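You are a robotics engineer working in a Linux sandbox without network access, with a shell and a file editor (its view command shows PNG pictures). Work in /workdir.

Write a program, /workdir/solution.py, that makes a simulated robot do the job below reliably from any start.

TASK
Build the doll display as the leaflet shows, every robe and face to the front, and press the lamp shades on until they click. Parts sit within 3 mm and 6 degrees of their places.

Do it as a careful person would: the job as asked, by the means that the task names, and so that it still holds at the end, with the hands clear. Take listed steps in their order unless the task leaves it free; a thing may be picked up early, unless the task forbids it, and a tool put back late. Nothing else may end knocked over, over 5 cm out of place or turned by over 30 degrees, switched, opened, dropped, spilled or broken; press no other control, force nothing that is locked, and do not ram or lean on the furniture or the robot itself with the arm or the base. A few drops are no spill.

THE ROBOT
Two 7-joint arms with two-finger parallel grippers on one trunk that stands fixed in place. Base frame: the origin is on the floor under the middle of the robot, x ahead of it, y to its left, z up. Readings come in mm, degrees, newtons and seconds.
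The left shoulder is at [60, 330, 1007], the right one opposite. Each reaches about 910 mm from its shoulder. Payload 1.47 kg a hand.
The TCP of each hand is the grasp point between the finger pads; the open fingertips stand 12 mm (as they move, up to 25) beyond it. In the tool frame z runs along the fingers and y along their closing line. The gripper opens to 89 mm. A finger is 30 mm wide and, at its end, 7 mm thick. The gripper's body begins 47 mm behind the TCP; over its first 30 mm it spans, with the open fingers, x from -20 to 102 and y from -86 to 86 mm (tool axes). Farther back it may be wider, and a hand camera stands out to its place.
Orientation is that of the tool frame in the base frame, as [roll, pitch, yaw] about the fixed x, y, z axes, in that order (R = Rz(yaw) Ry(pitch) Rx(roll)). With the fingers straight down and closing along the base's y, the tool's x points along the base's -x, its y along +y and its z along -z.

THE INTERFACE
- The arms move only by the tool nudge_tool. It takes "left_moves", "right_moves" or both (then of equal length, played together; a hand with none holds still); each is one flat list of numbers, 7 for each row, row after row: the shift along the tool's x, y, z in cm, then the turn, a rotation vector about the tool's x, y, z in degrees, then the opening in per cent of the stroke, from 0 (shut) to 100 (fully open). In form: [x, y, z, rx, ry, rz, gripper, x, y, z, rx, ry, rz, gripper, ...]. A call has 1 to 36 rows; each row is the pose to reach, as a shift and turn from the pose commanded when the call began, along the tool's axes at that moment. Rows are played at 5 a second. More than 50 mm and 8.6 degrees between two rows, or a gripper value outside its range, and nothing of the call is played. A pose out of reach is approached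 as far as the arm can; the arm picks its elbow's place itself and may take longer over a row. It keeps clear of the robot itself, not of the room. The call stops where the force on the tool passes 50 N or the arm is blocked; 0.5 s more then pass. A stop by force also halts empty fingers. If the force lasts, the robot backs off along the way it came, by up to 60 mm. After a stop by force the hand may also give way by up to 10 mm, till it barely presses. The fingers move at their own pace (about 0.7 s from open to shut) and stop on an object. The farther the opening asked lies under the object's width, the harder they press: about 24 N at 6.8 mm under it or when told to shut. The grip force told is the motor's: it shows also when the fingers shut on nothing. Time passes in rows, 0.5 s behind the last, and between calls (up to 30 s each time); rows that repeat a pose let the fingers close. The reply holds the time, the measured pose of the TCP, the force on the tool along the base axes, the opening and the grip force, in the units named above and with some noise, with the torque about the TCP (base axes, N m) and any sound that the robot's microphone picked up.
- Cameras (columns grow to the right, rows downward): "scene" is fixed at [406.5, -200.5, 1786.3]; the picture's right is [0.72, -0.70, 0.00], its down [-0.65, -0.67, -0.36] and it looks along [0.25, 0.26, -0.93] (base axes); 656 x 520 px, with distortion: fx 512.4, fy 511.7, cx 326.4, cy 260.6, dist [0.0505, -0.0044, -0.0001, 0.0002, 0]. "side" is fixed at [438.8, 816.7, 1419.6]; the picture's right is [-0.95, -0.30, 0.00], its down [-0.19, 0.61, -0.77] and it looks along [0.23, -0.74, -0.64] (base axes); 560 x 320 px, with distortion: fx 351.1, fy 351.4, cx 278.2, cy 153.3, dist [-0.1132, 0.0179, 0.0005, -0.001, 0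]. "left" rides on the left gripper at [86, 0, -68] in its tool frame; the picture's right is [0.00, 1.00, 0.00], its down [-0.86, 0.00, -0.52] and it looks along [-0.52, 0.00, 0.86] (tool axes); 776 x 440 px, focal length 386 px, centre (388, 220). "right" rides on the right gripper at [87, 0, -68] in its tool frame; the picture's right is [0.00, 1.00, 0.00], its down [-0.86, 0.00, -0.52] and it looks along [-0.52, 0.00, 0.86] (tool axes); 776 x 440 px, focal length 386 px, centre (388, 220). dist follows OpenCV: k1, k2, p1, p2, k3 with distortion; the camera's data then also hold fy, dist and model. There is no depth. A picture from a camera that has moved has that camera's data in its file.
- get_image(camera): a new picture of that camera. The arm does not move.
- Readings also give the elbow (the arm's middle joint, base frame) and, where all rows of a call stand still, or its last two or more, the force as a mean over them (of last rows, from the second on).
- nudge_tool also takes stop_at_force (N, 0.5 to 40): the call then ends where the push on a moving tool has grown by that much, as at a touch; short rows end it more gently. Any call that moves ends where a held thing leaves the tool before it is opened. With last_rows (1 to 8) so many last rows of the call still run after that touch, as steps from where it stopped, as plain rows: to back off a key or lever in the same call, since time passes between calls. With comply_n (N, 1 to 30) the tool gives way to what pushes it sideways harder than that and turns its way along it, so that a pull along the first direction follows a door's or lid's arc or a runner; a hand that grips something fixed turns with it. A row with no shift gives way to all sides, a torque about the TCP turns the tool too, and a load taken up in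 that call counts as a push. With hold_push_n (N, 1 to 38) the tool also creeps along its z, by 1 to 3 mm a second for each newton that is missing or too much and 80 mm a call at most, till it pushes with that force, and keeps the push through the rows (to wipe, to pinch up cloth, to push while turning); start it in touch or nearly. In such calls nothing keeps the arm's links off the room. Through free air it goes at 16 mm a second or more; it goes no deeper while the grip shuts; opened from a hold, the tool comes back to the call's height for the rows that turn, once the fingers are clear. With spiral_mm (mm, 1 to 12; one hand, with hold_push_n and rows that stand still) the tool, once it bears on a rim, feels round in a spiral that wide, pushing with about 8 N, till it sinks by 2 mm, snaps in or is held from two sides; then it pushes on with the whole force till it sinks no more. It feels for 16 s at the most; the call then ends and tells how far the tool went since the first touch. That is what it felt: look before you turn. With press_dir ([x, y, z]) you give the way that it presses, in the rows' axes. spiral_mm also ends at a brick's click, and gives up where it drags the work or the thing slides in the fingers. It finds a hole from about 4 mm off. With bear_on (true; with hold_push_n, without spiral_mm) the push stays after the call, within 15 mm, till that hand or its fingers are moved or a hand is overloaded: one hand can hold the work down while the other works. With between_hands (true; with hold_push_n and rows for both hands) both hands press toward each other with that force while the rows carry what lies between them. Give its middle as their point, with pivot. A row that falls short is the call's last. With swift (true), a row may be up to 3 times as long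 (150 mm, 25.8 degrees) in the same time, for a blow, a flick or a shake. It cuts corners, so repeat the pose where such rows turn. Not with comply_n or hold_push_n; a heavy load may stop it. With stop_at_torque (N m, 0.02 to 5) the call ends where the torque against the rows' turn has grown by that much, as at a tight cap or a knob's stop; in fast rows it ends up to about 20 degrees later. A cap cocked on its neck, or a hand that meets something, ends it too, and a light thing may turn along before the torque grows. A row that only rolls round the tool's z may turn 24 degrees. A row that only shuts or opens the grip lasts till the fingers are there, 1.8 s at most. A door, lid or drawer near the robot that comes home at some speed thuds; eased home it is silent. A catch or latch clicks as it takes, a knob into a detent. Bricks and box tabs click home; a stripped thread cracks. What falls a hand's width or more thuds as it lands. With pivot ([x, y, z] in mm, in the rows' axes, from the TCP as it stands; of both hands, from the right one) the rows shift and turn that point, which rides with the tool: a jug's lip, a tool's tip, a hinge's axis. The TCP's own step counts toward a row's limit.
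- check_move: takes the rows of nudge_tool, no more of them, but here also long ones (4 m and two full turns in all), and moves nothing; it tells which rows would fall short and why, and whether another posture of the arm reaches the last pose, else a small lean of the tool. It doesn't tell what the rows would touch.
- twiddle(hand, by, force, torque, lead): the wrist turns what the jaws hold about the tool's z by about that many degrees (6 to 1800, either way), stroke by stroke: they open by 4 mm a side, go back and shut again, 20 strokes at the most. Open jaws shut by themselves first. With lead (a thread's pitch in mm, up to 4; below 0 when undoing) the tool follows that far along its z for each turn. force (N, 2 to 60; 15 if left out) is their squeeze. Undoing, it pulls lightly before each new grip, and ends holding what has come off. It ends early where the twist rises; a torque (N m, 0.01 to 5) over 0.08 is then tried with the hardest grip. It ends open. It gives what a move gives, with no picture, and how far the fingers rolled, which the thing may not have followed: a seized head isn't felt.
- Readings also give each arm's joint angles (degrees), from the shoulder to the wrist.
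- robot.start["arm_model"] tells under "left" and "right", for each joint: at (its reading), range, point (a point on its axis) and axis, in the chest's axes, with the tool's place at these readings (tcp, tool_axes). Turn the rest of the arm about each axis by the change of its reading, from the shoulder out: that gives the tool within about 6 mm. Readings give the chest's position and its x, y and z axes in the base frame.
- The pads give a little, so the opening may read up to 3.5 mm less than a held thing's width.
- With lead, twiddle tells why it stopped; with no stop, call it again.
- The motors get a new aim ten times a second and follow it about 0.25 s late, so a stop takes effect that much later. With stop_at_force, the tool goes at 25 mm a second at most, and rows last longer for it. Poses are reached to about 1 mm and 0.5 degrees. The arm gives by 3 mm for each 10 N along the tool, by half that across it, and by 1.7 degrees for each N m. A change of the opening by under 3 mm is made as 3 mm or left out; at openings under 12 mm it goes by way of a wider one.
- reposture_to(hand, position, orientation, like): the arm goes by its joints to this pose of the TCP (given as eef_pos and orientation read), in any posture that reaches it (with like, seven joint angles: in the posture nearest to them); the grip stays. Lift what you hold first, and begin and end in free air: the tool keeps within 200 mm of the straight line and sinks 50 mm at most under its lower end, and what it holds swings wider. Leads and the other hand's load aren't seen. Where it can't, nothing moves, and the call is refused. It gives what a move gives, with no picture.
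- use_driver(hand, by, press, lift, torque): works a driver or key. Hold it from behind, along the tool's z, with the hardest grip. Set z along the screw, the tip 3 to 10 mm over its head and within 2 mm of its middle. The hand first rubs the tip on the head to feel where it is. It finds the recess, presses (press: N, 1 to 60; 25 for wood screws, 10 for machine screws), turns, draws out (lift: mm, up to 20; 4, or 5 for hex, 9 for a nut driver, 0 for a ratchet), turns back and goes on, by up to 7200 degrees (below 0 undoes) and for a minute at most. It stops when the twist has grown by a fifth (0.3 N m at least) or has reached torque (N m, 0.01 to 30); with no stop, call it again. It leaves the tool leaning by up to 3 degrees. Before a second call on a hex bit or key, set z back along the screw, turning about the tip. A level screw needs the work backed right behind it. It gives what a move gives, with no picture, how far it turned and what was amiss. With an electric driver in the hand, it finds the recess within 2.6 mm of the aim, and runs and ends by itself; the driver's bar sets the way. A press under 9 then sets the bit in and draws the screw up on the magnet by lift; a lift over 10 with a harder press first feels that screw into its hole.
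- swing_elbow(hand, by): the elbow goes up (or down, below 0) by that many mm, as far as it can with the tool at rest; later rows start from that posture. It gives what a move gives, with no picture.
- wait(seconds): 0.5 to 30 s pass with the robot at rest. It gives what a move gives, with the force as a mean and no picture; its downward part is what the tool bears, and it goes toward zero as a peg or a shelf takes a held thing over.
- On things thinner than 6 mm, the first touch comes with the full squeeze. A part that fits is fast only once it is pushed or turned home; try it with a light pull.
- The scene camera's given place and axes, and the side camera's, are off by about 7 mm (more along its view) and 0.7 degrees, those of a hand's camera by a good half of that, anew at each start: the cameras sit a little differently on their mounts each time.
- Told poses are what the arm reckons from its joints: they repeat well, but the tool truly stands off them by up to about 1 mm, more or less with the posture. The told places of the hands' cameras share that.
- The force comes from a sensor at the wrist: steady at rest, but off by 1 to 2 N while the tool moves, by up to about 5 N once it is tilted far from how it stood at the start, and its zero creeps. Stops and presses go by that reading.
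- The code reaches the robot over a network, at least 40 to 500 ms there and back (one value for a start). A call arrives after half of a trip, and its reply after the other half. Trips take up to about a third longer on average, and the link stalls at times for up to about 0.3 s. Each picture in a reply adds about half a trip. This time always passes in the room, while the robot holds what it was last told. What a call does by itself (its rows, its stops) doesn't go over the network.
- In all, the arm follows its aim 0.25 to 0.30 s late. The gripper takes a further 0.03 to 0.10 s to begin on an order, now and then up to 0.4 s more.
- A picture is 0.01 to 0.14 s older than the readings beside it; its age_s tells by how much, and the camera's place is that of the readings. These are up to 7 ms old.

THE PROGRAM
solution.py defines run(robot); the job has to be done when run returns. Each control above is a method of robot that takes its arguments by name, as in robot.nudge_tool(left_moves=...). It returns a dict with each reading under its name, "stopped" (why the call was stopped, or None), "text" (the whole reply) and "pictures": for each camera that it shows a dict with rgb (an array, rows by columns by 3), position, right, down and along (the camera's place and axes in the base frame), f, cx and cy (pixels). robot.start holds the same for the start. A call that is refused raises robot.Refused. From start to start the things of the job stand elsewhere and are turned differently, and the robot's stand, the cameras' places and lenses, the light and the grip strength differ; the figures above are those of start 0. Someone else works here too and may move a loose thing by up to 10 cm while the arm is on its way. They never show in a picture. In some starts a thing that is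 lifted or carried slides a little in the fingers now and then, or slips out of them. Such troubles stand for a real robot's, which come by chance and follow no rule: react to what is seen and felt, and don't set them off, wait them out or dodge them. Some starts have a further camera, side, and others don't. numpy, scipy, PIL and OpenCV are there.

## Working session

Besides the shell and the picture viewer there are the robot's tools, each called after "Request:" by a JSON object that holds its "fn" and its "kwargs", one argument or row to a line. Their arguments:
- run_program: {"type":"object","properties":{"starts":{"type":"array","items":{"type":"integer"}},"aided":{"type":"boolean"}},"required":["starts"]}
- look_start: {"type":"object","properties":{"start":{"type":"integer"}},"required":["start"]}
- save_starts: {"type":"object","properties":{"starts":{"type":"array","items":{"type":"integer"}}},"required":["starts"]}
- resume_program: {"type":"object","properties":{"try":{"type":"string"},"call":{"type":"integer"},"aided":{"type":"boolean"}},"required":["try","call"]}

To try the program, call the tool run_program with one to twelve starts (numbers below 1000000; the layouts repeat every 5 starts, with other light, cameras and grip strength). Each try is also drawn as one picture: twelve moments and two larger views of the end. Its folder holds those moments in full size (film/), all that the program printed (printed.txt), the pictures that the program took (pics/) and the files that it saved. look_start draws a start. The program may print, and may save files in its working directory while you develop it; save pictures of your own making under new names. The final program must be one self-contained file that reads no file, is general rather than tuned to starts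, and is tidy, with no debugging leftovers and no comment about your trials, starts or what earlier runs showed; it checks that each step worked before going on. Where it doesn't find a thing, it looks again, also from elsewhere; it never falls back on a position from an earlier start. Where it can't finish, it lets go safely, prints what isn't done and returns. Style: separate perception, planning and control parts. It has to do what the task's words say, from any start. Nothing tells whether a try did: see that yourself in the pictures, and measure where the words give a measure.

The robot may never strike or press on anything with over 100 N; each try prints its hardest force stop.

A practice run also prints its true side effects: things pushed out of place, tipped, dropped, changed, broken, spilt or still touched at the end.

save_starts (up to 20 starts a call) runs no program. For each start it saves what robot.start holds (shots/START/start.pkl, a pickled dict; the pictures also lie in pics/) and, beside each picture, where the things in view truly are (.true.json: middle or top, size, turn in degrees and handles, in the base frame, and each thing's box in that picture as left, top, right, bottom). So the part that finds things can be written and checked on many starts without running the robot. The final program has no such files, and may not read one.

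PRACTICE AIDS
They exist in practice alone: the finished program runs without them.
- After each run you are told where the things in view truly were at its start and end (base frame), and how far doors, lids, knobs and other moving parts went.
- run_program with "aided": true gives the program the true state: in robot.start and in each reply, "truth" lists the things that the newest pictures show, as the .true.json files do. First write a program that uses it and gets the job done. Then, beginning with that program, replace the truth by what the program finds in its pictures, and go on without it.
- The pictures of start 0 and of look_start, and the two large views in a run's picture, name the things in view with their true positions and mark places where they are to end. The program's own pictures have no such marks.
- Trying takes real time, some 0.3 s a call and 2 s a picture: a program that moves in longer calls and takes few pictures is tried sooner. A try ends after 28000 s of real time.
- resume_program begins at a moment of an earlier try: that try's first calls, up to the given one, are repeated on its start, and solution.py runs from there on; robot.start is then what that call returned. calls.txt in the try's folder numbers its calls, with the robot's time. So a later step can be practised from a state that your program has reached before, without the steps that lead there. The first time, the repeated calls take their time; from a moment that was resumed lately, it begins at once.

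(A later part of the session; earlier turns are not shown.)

```bash
cd /workdir && wc -l src/*.py && cat src/6_control.py
```

```text
   80 src/0_head.py
  143 src/1_solids.py
  220 src/2_kit.py
  356 src/3_fit.py
  210 src/4_scene.py
  290 src/5_plan.py
  438 src/6_control.py
 1737 total
# ------------------------------------------------------------------------------------------------ control

class Trouble(Exception):
    """Something isn't as planned; the step begins anew after a fresh look."""


def told_camera(picture):
    return Pose(picture['position'], Rotation.from_matrix(np.c_[picture['right'], picture['down'], picture['along']]).as_matrix())


class Arm:
    """One arm with its gripper and its camera."""

    def __init__(self, robot, hand):
        self.robot, self.hand, self.side = robot, hand, 1 if hand == 'left' else -1
        self.chain, self.opening, self.snapped = Chain(robot.start, hand), OPEN, False
        self.note(robot.start)
        self.mount = self.pose.inverse() @ told_camera(robot.start['pictures'][hand])
        self.parking = Pose((450, 400 * self.side, 1080), leaning(0, 20))

    def note(self, reply, aim=None):
        """Takes in the readings. The joints move in steps, so the commanded pose is reckoned mainly from the last aim."""
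        self.pose = Pose(reply[f'{self.hand}_eef_pos'], rotation('xyz', *reply[f'{self.hand}_orientation']))
        self.width, self.force = reply[f'{self.hand}_width'], np.array(reply[f'{self.hand}_contact_force'])
        self.joints = np.radians(reply[f'{self.hand}_joint angles'])
        self.snapped |= 'snap' in reply['text']
        reached = aim and not reply['stopped'] and np.linalg.norm(aim.p - self.pose.p) < 2.5 and np.linalg.norm(aim.turn_to(self.pose)) < 1
        self.commanded = aim.toward(self.pose, 0.3) if reached else self.pose
        return reply

    def rows(self, poses):
        steps = [self.commanded.inverse() @ pose for pose in poses]
        rows = [[*step.p / 10, *Pose().turn_to(step), 100 * self.opening / OPEN] for step in steps]
        return {f'{self.hand}_moves': np.ravel(rows).tolist()}

    def can_follow(self, poses):
        poses = poses[::-1][::1 + len(poses) // 30][::-1]
        return 'every row is in reach' in self.robot.check_move(**self.rows(poses))['text']

    def move(self, *goals, pace=30, rest=1, **options):
        """Goes straight from goal to goal, by pace mm a row at most; returns the last reply."""
        poses = [self.commanded]
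        for goal in goals:
            last = poses[-1]
            count = int(max(np.linalg.norm(goal.p - last.p) / pace, np.linalg.norm(last.turn_to(goal)) / 6)) + 1
            poses += [last.toward(goal, (k + 1) / count) for k in range(count)]
        poses = poses[1:] + poses[-1:] * rest
        for first in range(0, len(poses), 36):
            some = poses[first:first + 36]
            reply = self.note(self.robot.nudge_tool(**self.rows(some), **options), some[-1])
            if reply['stopped']:
                break
        return reply

    def set_fingers(self, opening):
        self.opening = opening
        self.move(rest=3)

    def swing_to(self, goal, q):
        """Goes to a pose by the joints, into a posture like q; tells whether it could."""
        try:
            orientation = Rotation.from_matrix(goal.R).as_euler('xyz', degrees=True)
            self.note(self.robot.reposture_to(hand=self.hand, position=goal.p.tolist(), orientation=orientation.tolist(),
                                              like=np.degrees(q).tolist()), goal)
        except self.robot.Refused:
            return False
        return True

    def aimed(self, target, distance, heading, tilt):
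        """The tool pose from which the camera looks at a point."""
        camera = Pose(R=leaning(heading, tilt)) @ self.mount
        return Pose(target - distance * camera.R[:, 2] - camera.p, leaning(heading, tilt))

    def look(self):
        return View(self.robot.get_image(camera=self.hand)['pictures'][self.hand], self.pose, self.mount, self.width)


class Builder:
    """Carries out the leaflet's steps and checks each of them."""
    # Where the left hand's camera looks to see its half of the table: x, y, distance, heading and tilt.
    STATIONS = [(590, 400, 400, 0, 31), (760, 380, 400, 10, 45), (620, 280, 390, -10, 52), (560, 150, 400, -15, 31),
                (720, 40, 360, -65, 35), (740, 100, 380, 5, 55)]
    # The same for a look at the display, with a point in the dais's frame.
    CLOSE_UPS = [((0, 70, 60), 260, -25, 60), ((0, -10, 60), 260, 0, 62), ((0, -70, 60), 260, 10, 60), ((50, 0, 120), 220, -10, 40)]
    PROBES = np.r_[np.zeros((2, 3)), ring(1.2, 0, count=4)[:-1], ring(2.2, 0, count=6)[:-1]]

    def __init__(self, robot):
        self.arms, self.scene = [Arm(robot, hand) for hand in ('left', 'right')], Scene()
        self.planner, self.attempts, self.searches = Planner(self.scene, self.arms), Counter(), 0

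    # -- moving about

    def glide(self, arm, goal):
        """Takes the tool over the things to a pose, or to as near above it as is clear; tells whether it found a way."""
        if np.linalg.norm(goal.p - arm.pose.p) < 3 and np.linalg.norm(arm.pose.turn_to(goal)) < 2:
            return True
        route = next(filter(arm.can_follow, self.planner.routes(arm, goal)), None)
        if route and arm.move(*route)['stopped']:
            raise Trouble('the hand was stopped on its way')
        return bool(route)

    def swing(self, arm, goal, posture):
        """Rises clear of everything and goes by the joints to above a pose, ready to come down in a posture."""
        chain, aloft = arm.chain, self.planner.aloft
        if arm.pose.p[2] < CRUISE - 10 and not any(self.glide(arm, aloft(arm, arm.pose, spare)) for spare in (15, 80, 160)):
            return
        goal = aloft(arm, goal)
        posture = next((q for q in (chain.follow(posture, goal), chain.solve(goal)) if q is not None), chain.SEED)
        for share in (0.5, 0.3, 0.3):
            if arm.swing_to(goal, posture):
                break
            between = arm.joints + share * (posture - arm.joints)
            arm.swing_to(aloft(arm, chain.forward(between)[0]), between)

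    def park(self, arm):
        if np.linalg.norm(arm.pose.p - arm.parking.p) > 20 or np.linalg.norm(arm.pose.turn_to(arm.parking)) > 10:
            self.swing(arm, arm.parking, None)
            if np.linalg.norm(arm.pose.p - arm.parking.p) > 20:
                self.glide(arm, arm.parking)

    def travel(self, arm, goal, posture=None, below=0):
        """Like glide, from anywhere, with the other arm out of the way.

        It arrives in an agile posture, or one like the given, in which the forearm has room to go so much below the goal.
        """
        self.park(self.arms[1 - self.arms.index(arm)])
        chain, terrain = arm.chain, Terrain(self.scene.bodies())
        arrival, wanted = chain.follow(arm.joints, goal), chain.follow(posture, goal)
        if wanted is None:
            wanted = chain.solve(goal)
        suits = arrival is not None
        if suits and wanted is not None and np.abs(arrival - wanted).max() > 0.05:
            alike = np.abs(arrival - wanted).max() < 0.25 or (posture is None and chain.agility(arrival) > 0.5 * chain.agility(wanted))
            suits = alike and terrain.admits(goal(chain.bulk(arrival)) - below * UP)
        if not (suits and self.glide(arm, goal)):
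            self.swing(arm, goal, wanted)
            if not self.glide(arm, goal):
                raise Trouble('the hand found no way')

    # -- looking round

    def visit(self, arm, stations):
        """Pictures from those of the tool poses that the hand can get to."""
        arm.opening, views = OPEN, []
        for station in stations:
            with suppress(Trouble):
                self.travel(arm, station, arm.chain.solve(station))
                arm.move()
                views.append(arm.look())
        return views

    def tour(self, arm):
        """Pictures of a hand's half of the table; each new search takes them from somewhere else."""
        shift, turn = (((0, 0), 0), ((30, 50), 25), ((-20, -50), -20))[self.searches % 3]
        return self.visit(arm, [arm.aimed(np.r_[(np.add(place, shift)) * (1, arm.side), TABLE], distance, (heading + turn) * arm.side, tilt)
                                for *place, distance, heading, tilt in self.STATIONS])

    def calibrate(self, arm):
        """Finds out how the camera sits on the hand; returns the pictures taken for it."""
        views = self.tour(arm)
        hand_view, dais = fingers_view(views), self.scene.dais
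        arm.mount = hand_view.camera
        if self.scene.find(dais, [view.remounted(arm.mount) for view in views]):
            near = self.scene.best_views(dais.shape, dais.pose, [view.remounted(arm.mount) for view in views], 6)
            arm.mount = MountFit(hand_view, dais.shape, dais.pose, near).mount
        return [view.remounted(arm.mount) for view in views]

    def inspect(self):
        """Looks the display over. What bears something and has no front can't have shifted by itself."""
        arm, dais = self.arms[0], self.scene.dais
        views = self.visit(arm, [arm.aimed(dais.pose(point), *way) for point, *way in self.CLOSE_UPS])
        for thing in [dais] + [part for part in self.scene.parts if part.kind.symmetry == 1 or len(self.scene.stack(part)) == 1]:
            if not self.scene.confirm(thing, views) and not self.scene.find(thing, views):
                thing.seated = False

    # -- handling

    def sight(self, thing, views, **slack):
        if not self.scene.track(thing, views, **slack):
            self.scene.respin(thing, views)
            if not self.scene.track(thing, views, **slack):
                raise Trouble(f"the {thing.name} isn't where it was")

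    def check_hold(self, arm, thing):
        if abs(arm.width - thing.kind.width) > 4:
            thing.put(thing.pose, None)
            raise Trouble("it isn't in the fingers")

    def plan(self, thing, aside=False):
        transfer = self.planner.transfer(thing, aside)
        if transfer is None:
            raise Trouble('no grip suits it')
        return transfer

    def hover(self, thing):
        """Brings a hand over a thing, ready to take it, and looks at it from there; returns the transfer."""
        kind, transfer = thing.kind, self.plan(thing)
        for _ in range(3):
            arm, before = transfer.arm, thing.pose
            goal = before @ transfer.grip
            arm.opening, below = gape(kind), thing.top + 35 - goal.p[2]
            self.travel(arm, goal.shifted(below * UP), transfer.posture, below)
            views = [arm.look()]
            self.scene.respin(thing, views)
            self.sight(thing, views)
            if np.linalg.norm(thing.pose.p - before.p) < 4 and (kind.symmetry == SPINS or np.linalg.norm(before.turn_to(thing.pose)) < 8):
                return transfer
            transfer = self.plan(thing)
        raise Trouble("it can't be made out")

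    def grip(self, thing, transfer):
        """Brings the open fingers down round a thing, centres them on it and shuts them."""
        arm, goal = transfer.arm, thing.pose @ transfer.grip
        arm.move(goal.shifted((thing.top + 28 - goal.p[2]) * UP))
        arm.move(goal, pace=5, stop_at_force=3)
        if arm.pose.p[2] > goal.p[2] + 2.5:
            raise Trouble('the fingers met something')
        self.sight(thing, [arm.look()], reach=1.5, rise=0.3)
        arm.move(thing.pose @ transfer.grip, rest=3)
        arm.snapped, unloaded = False, arm.force[2]
        arm.set_fingers(0)
        self.check_hold(arm, thing)
        return unloaded

    def pick(self, thing, transfer):
        """Grips a thing, rights it so that it doesn't bind in its seat, and lifts it. The weight tells if the seat comes along."""
        arm, unloaded = transfer.arm, self.grip(thing, transfer)
        base, pose = thing.base, thing.pose
        righted = arm.commanded.turned((pose.tilt < 10) * np.degrees(np.cross(pose.R[:, 2], UP)), pose(thing.kind.entry / 2 * UP))
        thing.put(pose, arm)
        reply = arm.move(righted, righted.shifted((thing.kind.entry + 8) * UP), pace=4, rest=3, stop_at_force=15)
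        self.check_hold(arm, thing)
        if base and (reply['stopped'] or unloaded - arm.force[2] > sum(part.kind.weight for part in self.scene.stack(thing)) + 0.7):
            arm.move(righted, pace=2, stop_at_force=5)
            arm.set_fingers(gape(thing.kind))
            thing.put(pose, base)
            raise Trouble("it didn't come free")
        thing.clicked = False

    def sight_held(self, arm, thing):
        view = arm.look()
        self.check_hold(arm, thing)
        if not self.scene.track_held(thing, view):
            self.scene.respin(thing, [view])
            if not self.scene.track_held(thing, view):
                raise Trouble("it can't be made out in the fingers")
        view.riders += self.scene.load(thing, thing.pose)
        return view

    def aim(self, arm, thing, aside):
        """Brings a held thing over its place, and looks at both on the way in; returns the transfer."""
        transfer, views = self.plan(thing, aside), []
        for back in (40, 0):
            below = thing.kind.entry - transfer.sink + 6
            goal = (transfer.target @ thing.local.inverse()).shifted(below * UP)
            self.travel(arm, goal.shifted(-back * unit(goal.R[:, 0] * (1, 1, 0))), below=below)
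            if not back:
                arm.move(goal, pace=5, stop_at_force=3)
            views.append(self.sight_held(arm, thing))
            if transfer.base:
                self.sight(transfer.base, views)
            transfer = self.plan(thing, aside)
        return transfer

    def place(self, thing, aside=False):
        """Carries a held thing to its place, or aside, and sets it down. Where it meets a rim, it tries again close by."""
        arm = thing.base
        self.sight_held(arm, thing)
        for offset in self.PROBES:
            transfer = self.aim(arm, thing, aside)
            if self.insert(arm, thing, (transfer.target @ thing.local.inverse()).shifted(offset), transfer.sink):
                break
        else:
            raise Trouble("it didn't go in")
        self.check_hold(arm, thing)
        thing.put(thing.pose.shifted(-transfer.sink * UP), transfer.base)
        self.release(arm, thing)

    def insert(self, arm, thing, goal, sink):
        """Lowers the tool till the held thing bears or may sink; tells whether it has entered its seat, and rises again if not."""
        entry = thing.kind.entry - sink
        arm.move(Pose((*goal.p[:2], arm.commanded.p[2]), goal.R), goal.shifted((entry + 4) * UP), pace=3)
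        arm.move(goal.shifted(-12 * UP) if sink < 1 else goal, pace=1.2, stop_at_force=6)
        if arm.pose.p[2] < goal.p[2] + entry - 4:
            return True
        arm.move(arm.pose.shifted(8 * UP), pace=4)
        return False

    def click(self, arm, shade):
        """Pushes a gripped shade down, harder and harder till it snaps. Under load the tool yields forward, so it aims a little back."""
        start = arm.commanded
        way = start.R.T @ (-UP - 0.12 * unit(start.R[:, 0] * (1, 1, 0)))
        for force in (16, 20, 24, 28):
            if not arm.snapped:
                arm.move(rest=10, hold_push_n=force, press_dir=unit(way).tolist())
        shade.clicked |= arm.snapped
        arm.move(start.shifted(-1.5 * arm.snapped * UP), pace=3)

    def release(self, arm, thing):
        if thing.kind is SHADE and thing.entered:
            self.click(arm, thing)
        self.withdraw(arm, thing)

    def withdraw(self, arm, thing):
        """Opens the fingers, rises and looks how a thing stands."""
        arm.set_fingers(gape(thing.kind))
        arm.move(Pose((*arm.commanded.p[:2], thing.top + 35), arm.commanded.R), pace=10)
        self.check_stand(thing, [arm.look()])

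    def check_stand(self, thing, views):
        """Measures whether a thing leans. A leaf's foot is bound to its slot, and its neighbours may have been brushed."""
        if thing.kind is not LEAF:
            return self.sight(thing, views, lean=3)
        self.sight(thing, views, reach=1)
        for other in self.scene.parts:
            if other.kind is LEAF and other.entered and 0 < np.linalg.norm(other.pose.p - thing.pose.p) < 100:
                self.scene.track(other, views, reach=1)

    def press(self, thing):
        """Sets the shut fingers lightly on a part that sticks in its seat. The top of a tipped leaf is drawn back over its foot."""
        crest = thing.shape.height * UP
        arm, posture, touch = self.planner.touch(thing.pose(crest))
        arm.opening, before = gape(thing.kind), thing.pose(crest)
        self.travel(arm, touch.shifted(25 * UP), posture, 25)
        self.check_stand(thing, [arm.look()])
        if self.in_place(thing):
            return
        touch, back = touch.shifted(thing.pose(crest) - before), thing.pose.R[:, 0]
        draw = OVERHANG * (thing.kind is LEAF and thing.pose.tilt > UPRIGHT) * np.sign(back[2]) * back * (1, 1, 0)
        arm.set_fingers(0)
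        arm.move(touch.shifted(10 * UP), pace=10)
        arm.move(touch.shifted(-(thing.kind.entry + 6) * UP), pace=1, stop_at_force=4)
        pressed = arm.pose.shifted(-2 * UP)
        arm.move(pressed, pressed.shifted(draw), pace=1, rest=3)
        arm.move(arm.commanded.shifted(8 * UP), pace=1)
        arm.move(arm.commanded.shifted(25 * UP), pace=10)
        thing.put(Pose.upright(thing.home.p, thing.pose.yaw), thing.base)
        self.withdraw(arm, thing)

    def put_down(self, arm, thing):
        """Lowers a held thing, as it hangs, onto a free spot of the table till it bears, and lets go."""
        spots = self.planner.free_spots(thing, thing.pose, Terrain(self.scene.bodies()))
        goals = [spot @ thing.local.inverse() for spot in spots]
        goal = next((goal for goal in goals if arm.chain.solve(goal) is not None), arm.pose.shifted(-400 * UP))
        with suppress(Trouble):
            self.travel(arm, goal.shifted(30 * UP))
        arm.move(Pose((*arm.commanded.p[:2], goal.p[2] - 30), arm.commanded.R), pace=2, stop_at_force=5)
        thing.put(thing.pose, None)
        self.withdraw(arm, thing)

    # -- the job

    @staticmethod
    def in_place(thing):
        fast = thing.clicked or thing.kind is not SHADE
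        return thing.entered and thing.seated and fast and abs(thing.turn) < 3 and thing.pose.tilt < UPRIGHT

    def next_part(self):
        """The first part that isn't in its place. One that is in its seat and just doesn't get any better is passed over."""
        return next((thing for thing in self.scene.parts
                     if not self.in_place(thing) and not (thing.entered and self.attempts[thing] >= 6)), None)

    def advance(self, thing):
        """Does what a part needs next."""
        for other in self.scene.parts:
            if other.held and other is not thing:
                self.set_aside(other)
        if not thing.known:
            raise Trouble("it wasn't seen")
        if thing.held:
            return self.place(thing) if self.attempts[thing] % 3 else self.set_aside(thing)
        if thing.entered and thing.kind is not SHADE and (not thing.seated or thing.pose.tilt > UPRIGHT):
            return self.press(thing)
        transfer = self.hover(thing)
        if self.in_place(thing):
            return
        if thing.entered and thing.kind is SHADE:
            self.grip(thing, transfer)
            return self.release(transfer.arm, thing)
        self.pick(thing, transfer)
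        self.place(thing)

    def set_aside(self, thing):
        """Frees the hand of a part: upright in its holder or on the table if that can be done, else as it hangs."""
        with suppress(Trouble):
            self.place(thing, aside=True)
        if thing.held:
            self.put_down(thing.base, thing)

    def recover(self):
        """Takes the hands clear and looks at everything anew."""
        for arm in self.arms:
            held = self.scene.held_by(arm)
            if held and abs(arm.width - held.kind.width) > 4:
                held.put(held.pose, None)
            if not self.scene.held_by(arm):
                arm.set_fingers(min(OPEN, arm.width + 8) if arm.opening == 0 else arm.opening)
                arm.move(arm.commanded.shifted(np.clip(TABLE + 130 - arm.pose.p[2], 0, 60) * UP), pace=5, stop_at_force=8)
        self.scene.update([view for arm in self.arms if not self.scene.held_by(arm) for view in self.tour(arm)])
        self.searches += 1

    def begin(self):
        self.scene.update([view for arm in self.arms for view in self.calibrate(arm)])

    def assemble(self):
        """Works through the leaflet; tells whether it got to the end."""
        while thing := self.next_part():
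            if self.attempts[thing] >= 10:
                return False
            self.attempts[thing] += 1
            try:
                self.advance(thing)
            except Trouble as trouble:
                print(f'{thing.name}: {trouble}')
                self.recover()
        return True

    def build(self):
        self.begin()
        for _ in range(3):
            if not self.assemble():
                break
            self.inspect()
            if not self.next_part():
                break
        for thing in self.scene.parts:
            if thing.held:
                with suppress(Trouble):
                    self.set_aside(thing)
            if not self.in_place(thing):
                print(f'Not done: {thing.name}')
        for arm in self.arms:
            with suppress(Trouble):
                self.park(arm)


def run(robot):
    Builder(robot).build()
```

```bash
cd /workdir && cat src/4_scene.py
```

```text
class Thing:
    """A thing in the room. Its pose is kept relative to its base: a thing that bears it, an arm, or None for the floor."""

    def __init__(self, name, kind, holder=None, support=None, seat=None):
        self.name, self.kind, self.shape = name, kind, kind.shape
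        self.holder, self.support, self.seat = holder, support, seat
        self.base, self.local, self.seated, self.clicked = None, None, False, False

    @property
    def known(self):
        return self.local is not None and (not isinstance(self.base, Thing) or self.base.known)

    @property
    def held(self):
        return self.base is not None and not isinstance(self.base, Thing)

    @property
    def pose(self):
        return self.local if self.base is None else self.base.pose @ self.local

    @property
    def top(self):
        return self.pose(self.shape.points)[:, 2].max()

    @property
    def root(self):
        return self.base.root if isinstance(self.base, Thing) else self

    @property
    def home(self):
        """Where the leaflet wants it. It faces halfway between its support's front and the display's."""
        base, front = self.support.pose, self.support.root.pose.yaw
        return Pose.upright(base(self.seat), front + wrap(base.yaw - front) / 2 * (self.support.kind.symmetry == 1))

    @property
    def turn(self):
        """How far it is turned from the leaflet's way."""
        return 0 if self.kind.symmetry == SPINS else wrap(self.pose.yaw - self.home.yaw, 360 / self.kind.symmetry)

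    @property
    def entered(self):
        """Whether it sticks in its seat, all the way or not."""
        if not self.known or self.base is not self.support:
            return False
        off = self.local.p - self.seat
        return np.hypot(*off[:2]) < 3 and off[2] < self.kind.entry - 3 and self.pose.tilt < 10

    def put(self, pose, base):
        self.base, self.local, self.seated = base, pose if base is None else base.pose.inverse() @ pose, False

    def seat_near(self, pose):
        """The nearest place at which it could stand properly on its base."""
        if self.base is None:
            return np.array([*pose.p[:2], TABLE])
        seats = [self.seat] if self.base is self.support else [hole.p for hole in self.base.kind.holes]
        return min(self.base.pose(seats), key=lambda seat: np.linalg.norm(seat - pose.p))

    def seen_at(self, pose):
        """Takes a measured pose. If it stands properly its height is known, and what bears it must have moved along."""
        self.put(pose, self.base)
        if self.held or pose.tilt > 3 + max(self.kind.play):
            return
        off = pose.p - self.seat_near(pose)
        if abs(off[2]) > 3.5 or np.hypot(*off[:2]) > 8:
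            return
        pose = Pose(pose.p, pose.R) if max(self.kind.play) > 1 else Pose.upright(pose.p, pose.yaw)
        if self.base:
            period = 360 / self.kind.symmetry
            turn = wrap(pose.yaw - self.base.pose.yaw, period)
            if self.base is self.support:
                pose = pose @ Pose.upright((0, 0, 0), self.base.pose.yaw + turn - pose.yaw)
            root = self.root
            root.local = root.local.shifted(off * (1, 1, 0)).turned(turn * (self.kind is STEP) * UP, pose.p)
        self.put(pose.shifted(-off[2] * UP), self.base)
        self.seated = True

    def rests_on(self, other):
        return isinstance(self.base, Thing) and (self.base is other or self.base.rests_on(other))


class Scene:
    """Where the things are, as far as the pictures have shown."""
    # The share of its edges that a thing has to show: where it is expected, elsewhere, and to end a search.
    FAIR, GOOD, SURE = 0.5, 0.6, 0.7

    def __init__(self):
        self.things = {name: Thing(name, kind) for name, kind in FIXTURES.items()}
        holes = {name: iter(kind.holes) for name, kind in FIXTURES.items()}
        for name, kind, holder, support, seat in LEAFLET:
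            thing = self.things[name] = Thing(name, kind, self.things.get(holder), self.things[support], seat)
            if holder:
                thing.base, thing.local = thing.holder, next(holes[holder])
        self.dais, self.parts = self.things['dais'], [self.things[name] for name, *_ in LEAFLET]

    def bodies(self, without=None, bearing=True):
        """The shapes and poses of the known things at rest, less one of them and, unless bearing, what it bears."""
        return [(thing.shape, thing.pose) for thing in self.things.values()
                if thing.known and not thing.root.held and thing is not without and (bearing or not thing.rests_on(without))]

    def held_by(self, arm):
        return next((thing for thing in self.parts if thing.base is arm), None)

    def free_holes(self, thing):
        """The poses in a thing's holder at which no other thing stands."""
        taken = [other.pose.p for other in self.parts if other.known and other.base is thing.holder and other is not thing]
        holes = [thing.holder.pose @ hole for hole in thing.holder.kind.holes]
        return [hole for hole in holes if all(np.linalg.norm(p - hole.p) > 15 for p in taken)]

    def stack(self, thing):
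        """A thing and all that it bears."""
        return [other for other in self.things.values() if other is thing or (other.known and other.rests_on(thing))]

    def load(self, thing, pose=Pose()):
        """A thing's shape and those of all that it bears, each with its pose."""
        return [(thing.shape, pose)] + [body for other in self.things.values() if other.base is thing and other.local
                                        for body in self.load(other, pose @ other.local)]

    @staticmethod
    def best_views(shape, pose, views, count=4):
        """The nearest views that have a shape at this pose in sight."""
        middle = pose(shape.centre)
        views = [view for view in views if view.shows(middle, -0.7 * shape.radius if shape.radius > 45 else 5)]
        return sorted(views, key=lambda view: np.linalg.norm(view.camera.p - middle))[:count]

    def fit(self, thing, shape, guess, views, reach=3., rise=1., lean=0., method=Fit):
        """A pose near a guess: within about reach sideways, rise upward and lean in degrees."""
        turn = min(10., np.degrees(reach / shape.radius))
        if guess.tilt > 20:
            return method(shape, guess, views, [reach] * 3 + [turn, turn, 3 * turn], self.bodies(thing), guess.R)
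        slack = [reach, reach, rise, *np.maximum(thing.kind.play, lean), turn]
        return method(shape, guess, views, slack, self.bodies(thing), guess.R, (0, 0, 0))

    def accept(self, thing, fit, least=FAIR):
        shown = fit.score > least and fit.count >= 20
        if shown:
            thing.seen_at(fit.pose)
        return shown

    def track(self, thing, views, least=FAIR, **slack):
        """Corrects a thing's pose by the views; tells whether they show it there."""
        return self.accept(thing, self.fit(thing, thing.shape, thing.pose, views, method=simplest_fit, **slack), least)

    def track_held(self, thing, view):
        """The same for a thing in the fingers."""
        pivot = thing.pose.inverse()(view.tool.p + 8 * view.tool.R[:, 2]) * UP
        lean = 4 if thing.shape.radius < 45 else 1
        slack = [3, 1, 3, lean, 1.5 * lean, lean]
        return self.accept(thing, simplest_fit(thing.shape, thing.pose, [view], slack, (), view.tool.R, pivot))

    def respin(self, thing, views):
        """Finds out anew which way a small thing faces."""
        if thing.shape.marks and thing.shape.radius < 45:
            thing.seen_at(best_spin(thing.shape, thing.pose, views, self.bodies(thing)))

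    def merit(self, thing, shape, pose, reach, views):
        """How well the views agree with a shape near a guess (0 to 1), and the pose at which they do."""
        views = self.best_views(shape, pose, views)
        if not views:
            return 0, pose
        pose = self.fit(thing, shape, pose, views, reach).pose
        if shape.marks and shape.radius < 45:
            pose = best_spin(shape, pose, views[:3], self.bodies(thing))
        fit = self.fit(thing, shape, pose, views, reach / 3)
        return fit.score * min(1., fit.count / 30), fit.pose

    def guesses(self, thing, shape, last, views):
        """Groups of (pose, base) at which a thing may be, each with how far it may be off; the likelier groups first."""
        if last:
            yield [last], 2.5
        known, rough = self.bodies(thing), 4 + shape.radius / 15
        if thing.holder and thing.holder.known:
            yield [(hole, thing.holder) for hole in self.free_holes(thing)], 2.5
        if not thing.holder:
            turns = (0, 180) if thing.support is None else (0,)
            yield [(pose @ Pose.upright((0, 0, 0), turn), None) for pose in propose(shape, views, known, TABLE, False) for turn in turns], rough
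        if thing.support:
            yield [(pose, None) for pose in propose(shape, views, known, TABLE, True)], rough

    def find(self, thing, views):
        """Looks for a thing where it was, then all over the views; tells whether it was found."""
        load = self.load(thing)
        shape = assembly(load) if len(load) > 1 else thing.shape
        if thing.known and not self.best_views(shape, thing.pose, views):
            return False
        last, thing.local = (thing.pose, thing.base) if thing.known else None, None
        found = [(self.GOOD, None, None)]
        for group, reach in self.guesses(thing, shape, last, views):
            found += [(*self.merit(thing, shape, pose, reach, views), base) for pose, base in group]
            merit, pose, base = max(found, key=lambda entry: entry[0])
            if merit > self.SURE:
                break
        if pose:
            thing.base = base
            thing.seen_at(pose)
        elif last:
            thing.put(*last)
        return pose is not None

    def confirm(self, thing, views):
        """Tells whether a thing clearly still stands where it stood. Its pose changes no more than the views demand."""
        views = self.best_views(thing.shape, thing.pose, views) if thing.seated else []
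        if views:
            self.respin(thing, views[:3])
        return bool(views) and self.track(thing, views, self.SURE, reach=2.)

    def update(self, views):
        """Brings all things in sight up to date."""
        for thing in self.things.values():
            if not thing.root.held and not self.confirm(thing, views):
                self.find(thing, views)
```

```bash
cd /workdir && cat src/5_plan.py
```

```text
# ------------------------------------------------------------------------------------------------ planning

OPEN = 88.8
CRUISE = TABLE + 250  # a hand at this height is clear of all things


class Chain:
    """Kinematics of one arm, from the model that the robot tells."""
    REACH = 644
    EASE = np.array([0.15, 0.15, 0.7, 0.0, 1.0, 0.1, 0.25])
    SEED = np.radians([0, 20, 0, 110, 0, 30, 0])
    # The wrist and the forearm as balls, whose centres lie so far along the sixth and the fifth joint's axes.
    BALLS = np.array([(-15, 0), (25, 0), (62, 0), (65, 45), (68, 90), (58, 130), (35, 170), (12, 205), (0, 240)])

    def __init__(self, start, hand):
        model = start['arm_model'][hand]
        chest, axes = np.array(start['chest position']), np.array(start['chest axes']).T
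        self.at = np.radians(model['at'])
        self.points = np.array(model['point']) @ axes.T + chest
        self.axes = unit(np.array(model['axis']) @ axes.T)
        self.tool = Pose(axes @ np.array(model['tcp']) + chest,
                         Rotation.from_matrix(axes @ np.array(model['tool_axes']).T).as_matrix())
        self.low, self.high = np.radians(model['range']).T
        self.low[3] = np.radians(28)
        self.cross = [np.cross(np.eye(3), axis) for axis in self.axes]

    def forward(self, q):
        """The tool's pose, and each joint's point and axis, at joint angles q (radians)."""
        R, t, points, axes = np.eye(3), np.zeros(3), [], []
        for point, axis, cross, angle in zip(self.points, self.axes, self.cross, q - self.at):
            points.append(R @ point + t)
            axes.append(R @ axis)
            turn = np.eye(3) + np.sin(angle) * cross + (1 - np.cos(angle)) * cross @ cross
            R, t = R @ turn, R @ (point - turn @ point) + t
        return Pose(t, R) @ self.tool, np.array(points), np.array(axes)

    def bulk(self, q):
        """Points on the wrist and the forearm, in the tool frame."""
        tool, points, axes = self.forward(q)
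        centres = points[5] + self.BALLS @ [axes[5], axes[4] * np.sign(axes[4] @ (points[3] - points[5]))]
        return tool.inverse()(centres[:, None] + 45 * FACINGS).reshape(-1, 3)

    def linearise(self, q, goal):
        """By how much the tool misses a goal (a degree counts as 5 mm), and how the joints move it."""
        tool, points, axes = self.forward(q)
        return np.r_[goal.p - tool.p, 5 * tool.turn_to(goal)], np.r_[np.cross(axes, tool.p - points).T, np.degrees(5) * axes.T]

    def agility(self, q):
        """How readily the tool moves in its most sluggish direction, in mm for a radian."""
        return np.linalg.svd(self.linearise(q, self.tool)[1], compute_uv=False)[-1]

    def strain(self, q):
        """Residuals that grow with an awkward posture, and their slopes."""
        margin = np.radians([25, 20, 25, 14, 25, 20, 25])
        over = np.maximum(q - self.high + margin, 0) + np.minimum(q - self.low - margin, 0)
        return np.r_[self.EASE * q, 6 * over], np.r_[np.diag(self.EASE), np.diag(6. * (over != 0))]

    def stretch(self, p, R):
        """The least distance from the shoulder to the wrist that tool poses allow."""
        x, y, z = np.einsum('...ji,...j->i...', R, self.points[0] - p)
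        return np.hypot(np.hypot(x, y) - 76, z + 247)

    def solve(self, goal):
        """The least awkward posture for a tool pose, or None."""
        if self.stretch(goal.p, goal.R) > self.REACH:
            return None
        q = self.SEED
        for _ in range(50):
            miss, slopes = self.linearise(q, goal)
            strain, bend = self.strain(q)
            damping = (0.3 + 2 * np.linalg.norm(miss)) * np.eye(7)
            step = np.linalg.solve(slopes.T @ slopes + bend.T @ bend + damping, slopes.T @ miss - bend.T @ strain)
            size = np.abs(step).max()
            q = np.clip(q + step * min(1, 0.25 / size), self.low, self.high)
            if size < 2e-3:
                break
        return q if np.linalg.norm(miss) < 1 else None

    def follow(self, q, goal):
        """The posture in which the arm arrives when rows lead its tool straight to a goal; None if it doesn't."""
        if q is None:
            return None
        start = self.forward(q)[0]
        steps = int(np.linalg.norm(self.linearise(q, goal)[0]) / 20) + 2
        for share in np.minimum(np.arange(1, steps + 3) / steps, 1):
            miss, slopes = self.linearise(q, start.toward(goal, share))
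            q = q + slopes.T @ np.linalg.solve(slopes @ slopes.T + 4 * np.eye(6), miss)
            if np.any(q < self.low) or np.any(q > self.high - 0.1):
                return None
        return q if np.linalg.norm(miss) < 1 else None


class Terrain:
    """How high the things stand, as maps that leave more and more room round them."""
    CELL, CORNER, SIZE = 1.5, np.array([330, -720]), np.array([440, 980])
    MARGINS = (0, 1, 2, 4, 8)  # cells

    def __init__(self, bodies):
        heights = np.full(self.SIZE, TABLE, np.float32)
        for shape, pose in bodies:
            for solid in shape.solids:
                patch = tuple(slice(along.min() - 1, along.max() + 2) for along in self.cells(pose(solid.points)))
                x, y = np.mgrid[patch] * self.CELL + self.CORNER[:, None, None]
                enter, leave = solid.crossing(pose.inverse()(np.dstack([x, y, 0 * x])), pose.R[2], 0.75)
                heights[patch] = np.maximum(heights[patch], np.where(enter < leave, leave - 0.75, 0))
        self.maps = [cv2.dilate(heights, cv2.getStructuringElement(cv2.MORPH_ELLIPSE, (2 * m + 1,) * 2)) for m in self.MARGINS]

    def cells(self, points):
        cells = np.clip(np.rint((points[..., :2] - self.CORNER) / self.CELL).astype(np.int32), 1, self.SIZE - 2)
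        return cells[..., 0], cells[..., 1]

    def room(self, clouds):
        """How many of the margins each cloud of points keeps. Its lowest points may come close to what is under them."""
        cells, z = self.cells(clouds), clouds[..., 2]
        allowance = 0.3 + 0.4 * (z - z.min(-1, keepdims=True))
        return sum(np.all(z - np.minimum(allowance, 0.3 + margin * self.CELL) > heights[cells], axis=-1)
                   for margin, heights in zip(self.MARGINS, self.maps))

    def lift(self, clouds):
        """How far each cloud of points has to rise to be well clear."""
        return np.max(self.maps[-1][self.cells(clouds)] + 12 - clouds[..., 2], axis=-1)

    def admits(self, cloud):
        return self.lift(cloud) < 6


def gape(kind):
    """The opening at which the fingers come to a thing and leave it."""
    return min(OPEN, kind.girth + 9)


@lru_cache(None)
def grips_for(kind):
    """The tool's poses in a thing's frame, at spin zero."""
    return [Pose((-near, 0, height), leaning(0, tilt)) @ Pose((corner * (inset - 15), 0, inset + 1 - fingertip(kind.width)))
            for height, near, corner, inset in kind.bites for tilt in range(-45, 70, 5)]


@dataclass
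class Transfer:
    """An arm, its posture and its tool's pose in the thing's frame as it grips; where the thing is let go, and how far it then sinks."""
    arm: object
    posture: np.ndarray
    grip: Pose
    base: object
    local: Pose
    sink: float

    @property
    def target(self):
        return self.local if self.base is None else self.base.pose @ self.local


class Planner:
    """Chooses grips, resting places and ways through the air."""
    ROOM_MERIT = np.array([-np.inf, 0, 3, 5, 6, 6.5])

    def __init__(self, scene, arms):
        self.scene, self.arms = scene, arms

    def rate(self, kind, pose, grips, terrain):
        """How well each arm could hold a thing at a pose, by arm, spin and grip."""
        spins = pose.R @ rotation('xyz', 0, 0, np.arange(SPINS) * 360 / SPINS)
        R = spins[:, None] @ np.array([grip.R for grip in grips])
        p = pose.p + np.array([grip.p for grip in grips]) @ spins.transpose(0, 2, 1)
        stretch = np.array([arm.chain.stretch(p, R) for arm in self.arms])
        tilt, heading = np.degrees(np.arcsin(R[..., 2, 0].clip(-1, 1))), np.arctan2(R[..., 0, 1], -R[..., 1, 1])
        merit = -np.abs(tilt - kind.tilt) / 8 - heading ** 2 / 2 - np.maximum(stretch - 590, 0) / 15
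        merit[(stretch > Chain.REACH - 4) | (np.abs(R[..., 2, 1]) > 0.3)] = -np.inf
        usable = np.isfinite(merit).any(0)
        cloud = np.r_[hand_cloud(gape(kind)), hand_cloud(kind.width, False)]
        if usable.any():
            clouds = cloud @ R[usable].transpose(0, 2, 1).astype(np.float32) + p[usable, None].astype(np.float32)
            merit[:, usable] += self.ROOM_MERIT[terrain.room(clouds)]
        return merit

    def posture(self, chain, start, end, terrain):
        """The posture at one tool pose from which the arm gets on best to another, with a cost; (inf, None) without any."""
        def clear(*postures):
            return all(q is not None and terrain.admits(pose(chain.bulk(q))) for q, pose in zip(postures, (start, end)))

        first, last = chain.solve(start), chain.solve(end)
        if not clear(first, last):
            return np.inf, None
        options = [(6, first)]
        for pair in (first, chain.follow(first, end)), (chain.follow(last, start), last):
            if clear(*pair):
                options.append((max(0, 65 - min(map(chain.agility, pair))) / 8, pair[0]))
        return min(options, key=lambda option: option[0])

    def free_spots(self, thing, pose, terrain):
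        """A thing's pose moved to places on the table with room round them, the handiest first."""
        points, normals, _ = thing.shape.spots
        footprint = np.r_[points, points + 25 * normals] @ pose.R.T * (1, 1, 0) + 12.5 * UP
        spots = [np.array([x, y, TABLE]) for x in range(560, 760, 30) for y in range(-420, 520, 30)]
        spots = [spot for spot in spots if terrain.lift(spot + footprint) < 0]
        spots.sort(key=lambda spot: np.hypot(2 * (spot[0] - 580), spot[1] - (thing.home.p[1] + thing.pose.p[1]) / 2))
        return [Pose(spot - (thing.shape.points @ pose.R[2]).min() * UP, pose.R) for spot in spots]

    def destinations(self, thing, terrain, aside):
        """Groups of places for a thing, as (base, pose, cost of each turn about its axis): its home, then places to regrip it.

        Between two leaves there is no room for the fingers. So a leaf may go half way in, leaning forward, and sink the rest.
        """
        turns, kind, home = np.abs(wrap(np.arange(SPINS), SPINS)), thing.kind, thing.home
        right = np.where(np.arange(SPINS) % (SPINS // kind.symmetry) == 0, 0, np.inf)
        if not aside:
            yield [(thing.support, home, right)]
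        if kind is LEAF and not aside:
            yield [(thing.support, home @ Pose((0.3, 0, 7), rotation('xyz', 0, -lean, 0)), right + lean) for lean in (3, 4, 5)]
        places = [] if kind.keyed or aside else [(thing.support, home, 0.5 * turns)]
        if thing.holder:
            places += [(thing.holder, Pose.upright(hole.p, hole.yaw if kind.keyed else home.yaw), right if kind.keyed else 0.5 * turns)
                       for hole in self.scene.free_holes(thing)]
        else:
            places += [(None, spot, 0.5 * turns) for spot in self.free_spots(thing, home, terrain)[:9:3]]
        yield places

    def transfer(self, thing, aside=False):
        """The best way to bring a thing home or, where that can't be done in one go, nearer to it; None if there is none."""
        kind, terrain = thing.kind, Terrain(self.scene.bodies(thing, bearing=False))
        grips = [thing.local.inverse()] if thing.held else grips_for(kind)
        if thing.held:
            take = np.full((len(self.arms), SPINS, 1), -np.inf)
            take[self.arms.index(thing.base), 0] = 0
        else:
            take = self.rate(kind, thing.pose, grips, terrain)
            every, first, cost = kind.sides
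            take[:, np.arange(SPINS) % every != first] -= cost
            take -= 2.5 * np.repeat(np.arange(len(kind.bites)), len(grips) // len(kind.bites))
        for places in filter(None, self.destinations(thing, terrain, aside)):
            gives = [self.rate(kind, pose, grips, terrain) for _, pose, _ in places]
            merit = np.array([[take + np.roll(give, -turn, axis=1) - cost for turn, cost in enumerate(costs)]
                              for give, (_, _, costs) in zip(gives, places)])
            best, found = -np.inf, None
            for index in np.argsort(-merit, axis=None)[:40]:
                if merit.flat[index] <= best:
                    break
                place, turn, arm, spin, grip = np.unravel_index(index, merit.shape)
                (base, pose, _), arm = places[place], self.arms[arm]
                grip = Pose.upright((0, 0, 0), spin * 360 / SPINS) @ grips[grip]
                target = pose @ Pose.upright((0, 0, 0), turn * 360 / SPINS)
                cost, posture = self.posture(arm.chain, (target if thing.held else thing.pose) @ grip, target @ grip, terrain)
                if merit.flat[index] - cost > best:
                    best = merit.flat[index] - cost
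                    sink = target.p[2] - thing.home.p[2] if base is thing.support else 0
                    found = Transfer(arm, posture, grip, base, base.pose.inverse() @ target if base else target, sink)
            if found:
                return found
        return None

    def touch(self, point):
        """An arm, its posture and the tool's pose at which the lower corner of the shut fingers lies at a point."""
        terrain, tips, R = Terrain(self.scene.bodies()), hand_cloud(0, False), leaning(self.scene.dais.pose.yaw, 45)
        tool = Pose(point - R @ (tips[np.argmin(tips @ R[2])] * (1, 0, 1)), R)
        options = [(arm, *self.posture(arm.chain, tool.shifted(30 * UP), tool, terrain)) for arm in self.arms]
        arm, _, posture = min(options, key=lambda option: option[1] + np.linalg.norm(option[0].pose.p - point) / 100)
        return arm, posture, tool

    def routes(self, arm, goal):
        """Ways over the things to a tool pose, or to as near above it as is clear; low and short ways first."""
        held = self.scene.held_by(arm)
        terrain, cloud = Terrain(self.scene.bodies()), hand_cloud(round(arm.width))
        if held:
            cloud = np.concatenate([cloud] + [pose(points) for shape, pose in self.scene.load(held, held.local)
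                                              for points in (shape.points[::3], shape.spots[0])])
        start, arrival, routes = arm.pose, arm.chain.follow(arm.joints, goal), []
        clouds = [np.r_[cloud, arm.chain.bulk(q)] for q in np.linspace(arm.joints, arm.joints if arrival is None else arrival, 9)]
        detours = [(x, y) for x in (580, 650) for y in range(-250, 450, 130)] if held else []
        for via in [(start.p[:2] + goal.p[:2]) / 2] + detours:
            corners = np.array([start.p[:2], via, goal.p[:2]])
            along = np.r_[0, np.cumsum(np.linalg.norm(np.diff(corners, axis=0), axis=1) + 1e-3)]
            shares = np.linspace(0, 1, 2 + int(max(along[-1] / 22, np.linalg.norm(start.turn_to(goal)) / 5)))
            poses = [start.toward(goal, share) for share in shares]
            for pose, share in zip(poses, shares):
                pose.p[:2] = [np.interp(share * along[-1], along, coordinate) for coordinate in corners.T]
            z = maximum_filter1d([pose.p[2] + terrain.lift(pose(clouds[round(8 * share)])) for pose, share in zip(poses, shares)], 3)
            z[0], z[-1] = max(z[0], start.p[2]), max(z[-1], goal.p[2])
            z = np.maximum(np.minimum(np.maximum.accumulate(z), np.maximum.accumulate(z[::-1])[::-1]), np.linspace(z[0], z[-1], len(z)))
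            routes.append((z.mean() + 0.15 * along[-1], [Pose((*pose.p[:2], height), pose.R) for pose, height in zip(poses, z)]))
        return [route for _, route in sorted(routes, key=lambda entry: entry[0])[:3]]

    def aloft(self, arm, pose, spare=15):
        """A tool pose over the given one that is clear of everything and leaves some of the reach to spare."""
        held = self.scene.held_by(arm)
        pose = Pose((*pose.p[:2], max(pose.p[2], CRUISE + (held.shape.height if held else 0))), pose.R)
        for _ in range(30):
            if arm.chain.stretch(pose.p, pose.R) > Chain.REACH - spare:
                pose = pose.shifted(10 * unit((arm.chain.points[0] - pose.p) * (1, 1, 0)))
        return pose
```

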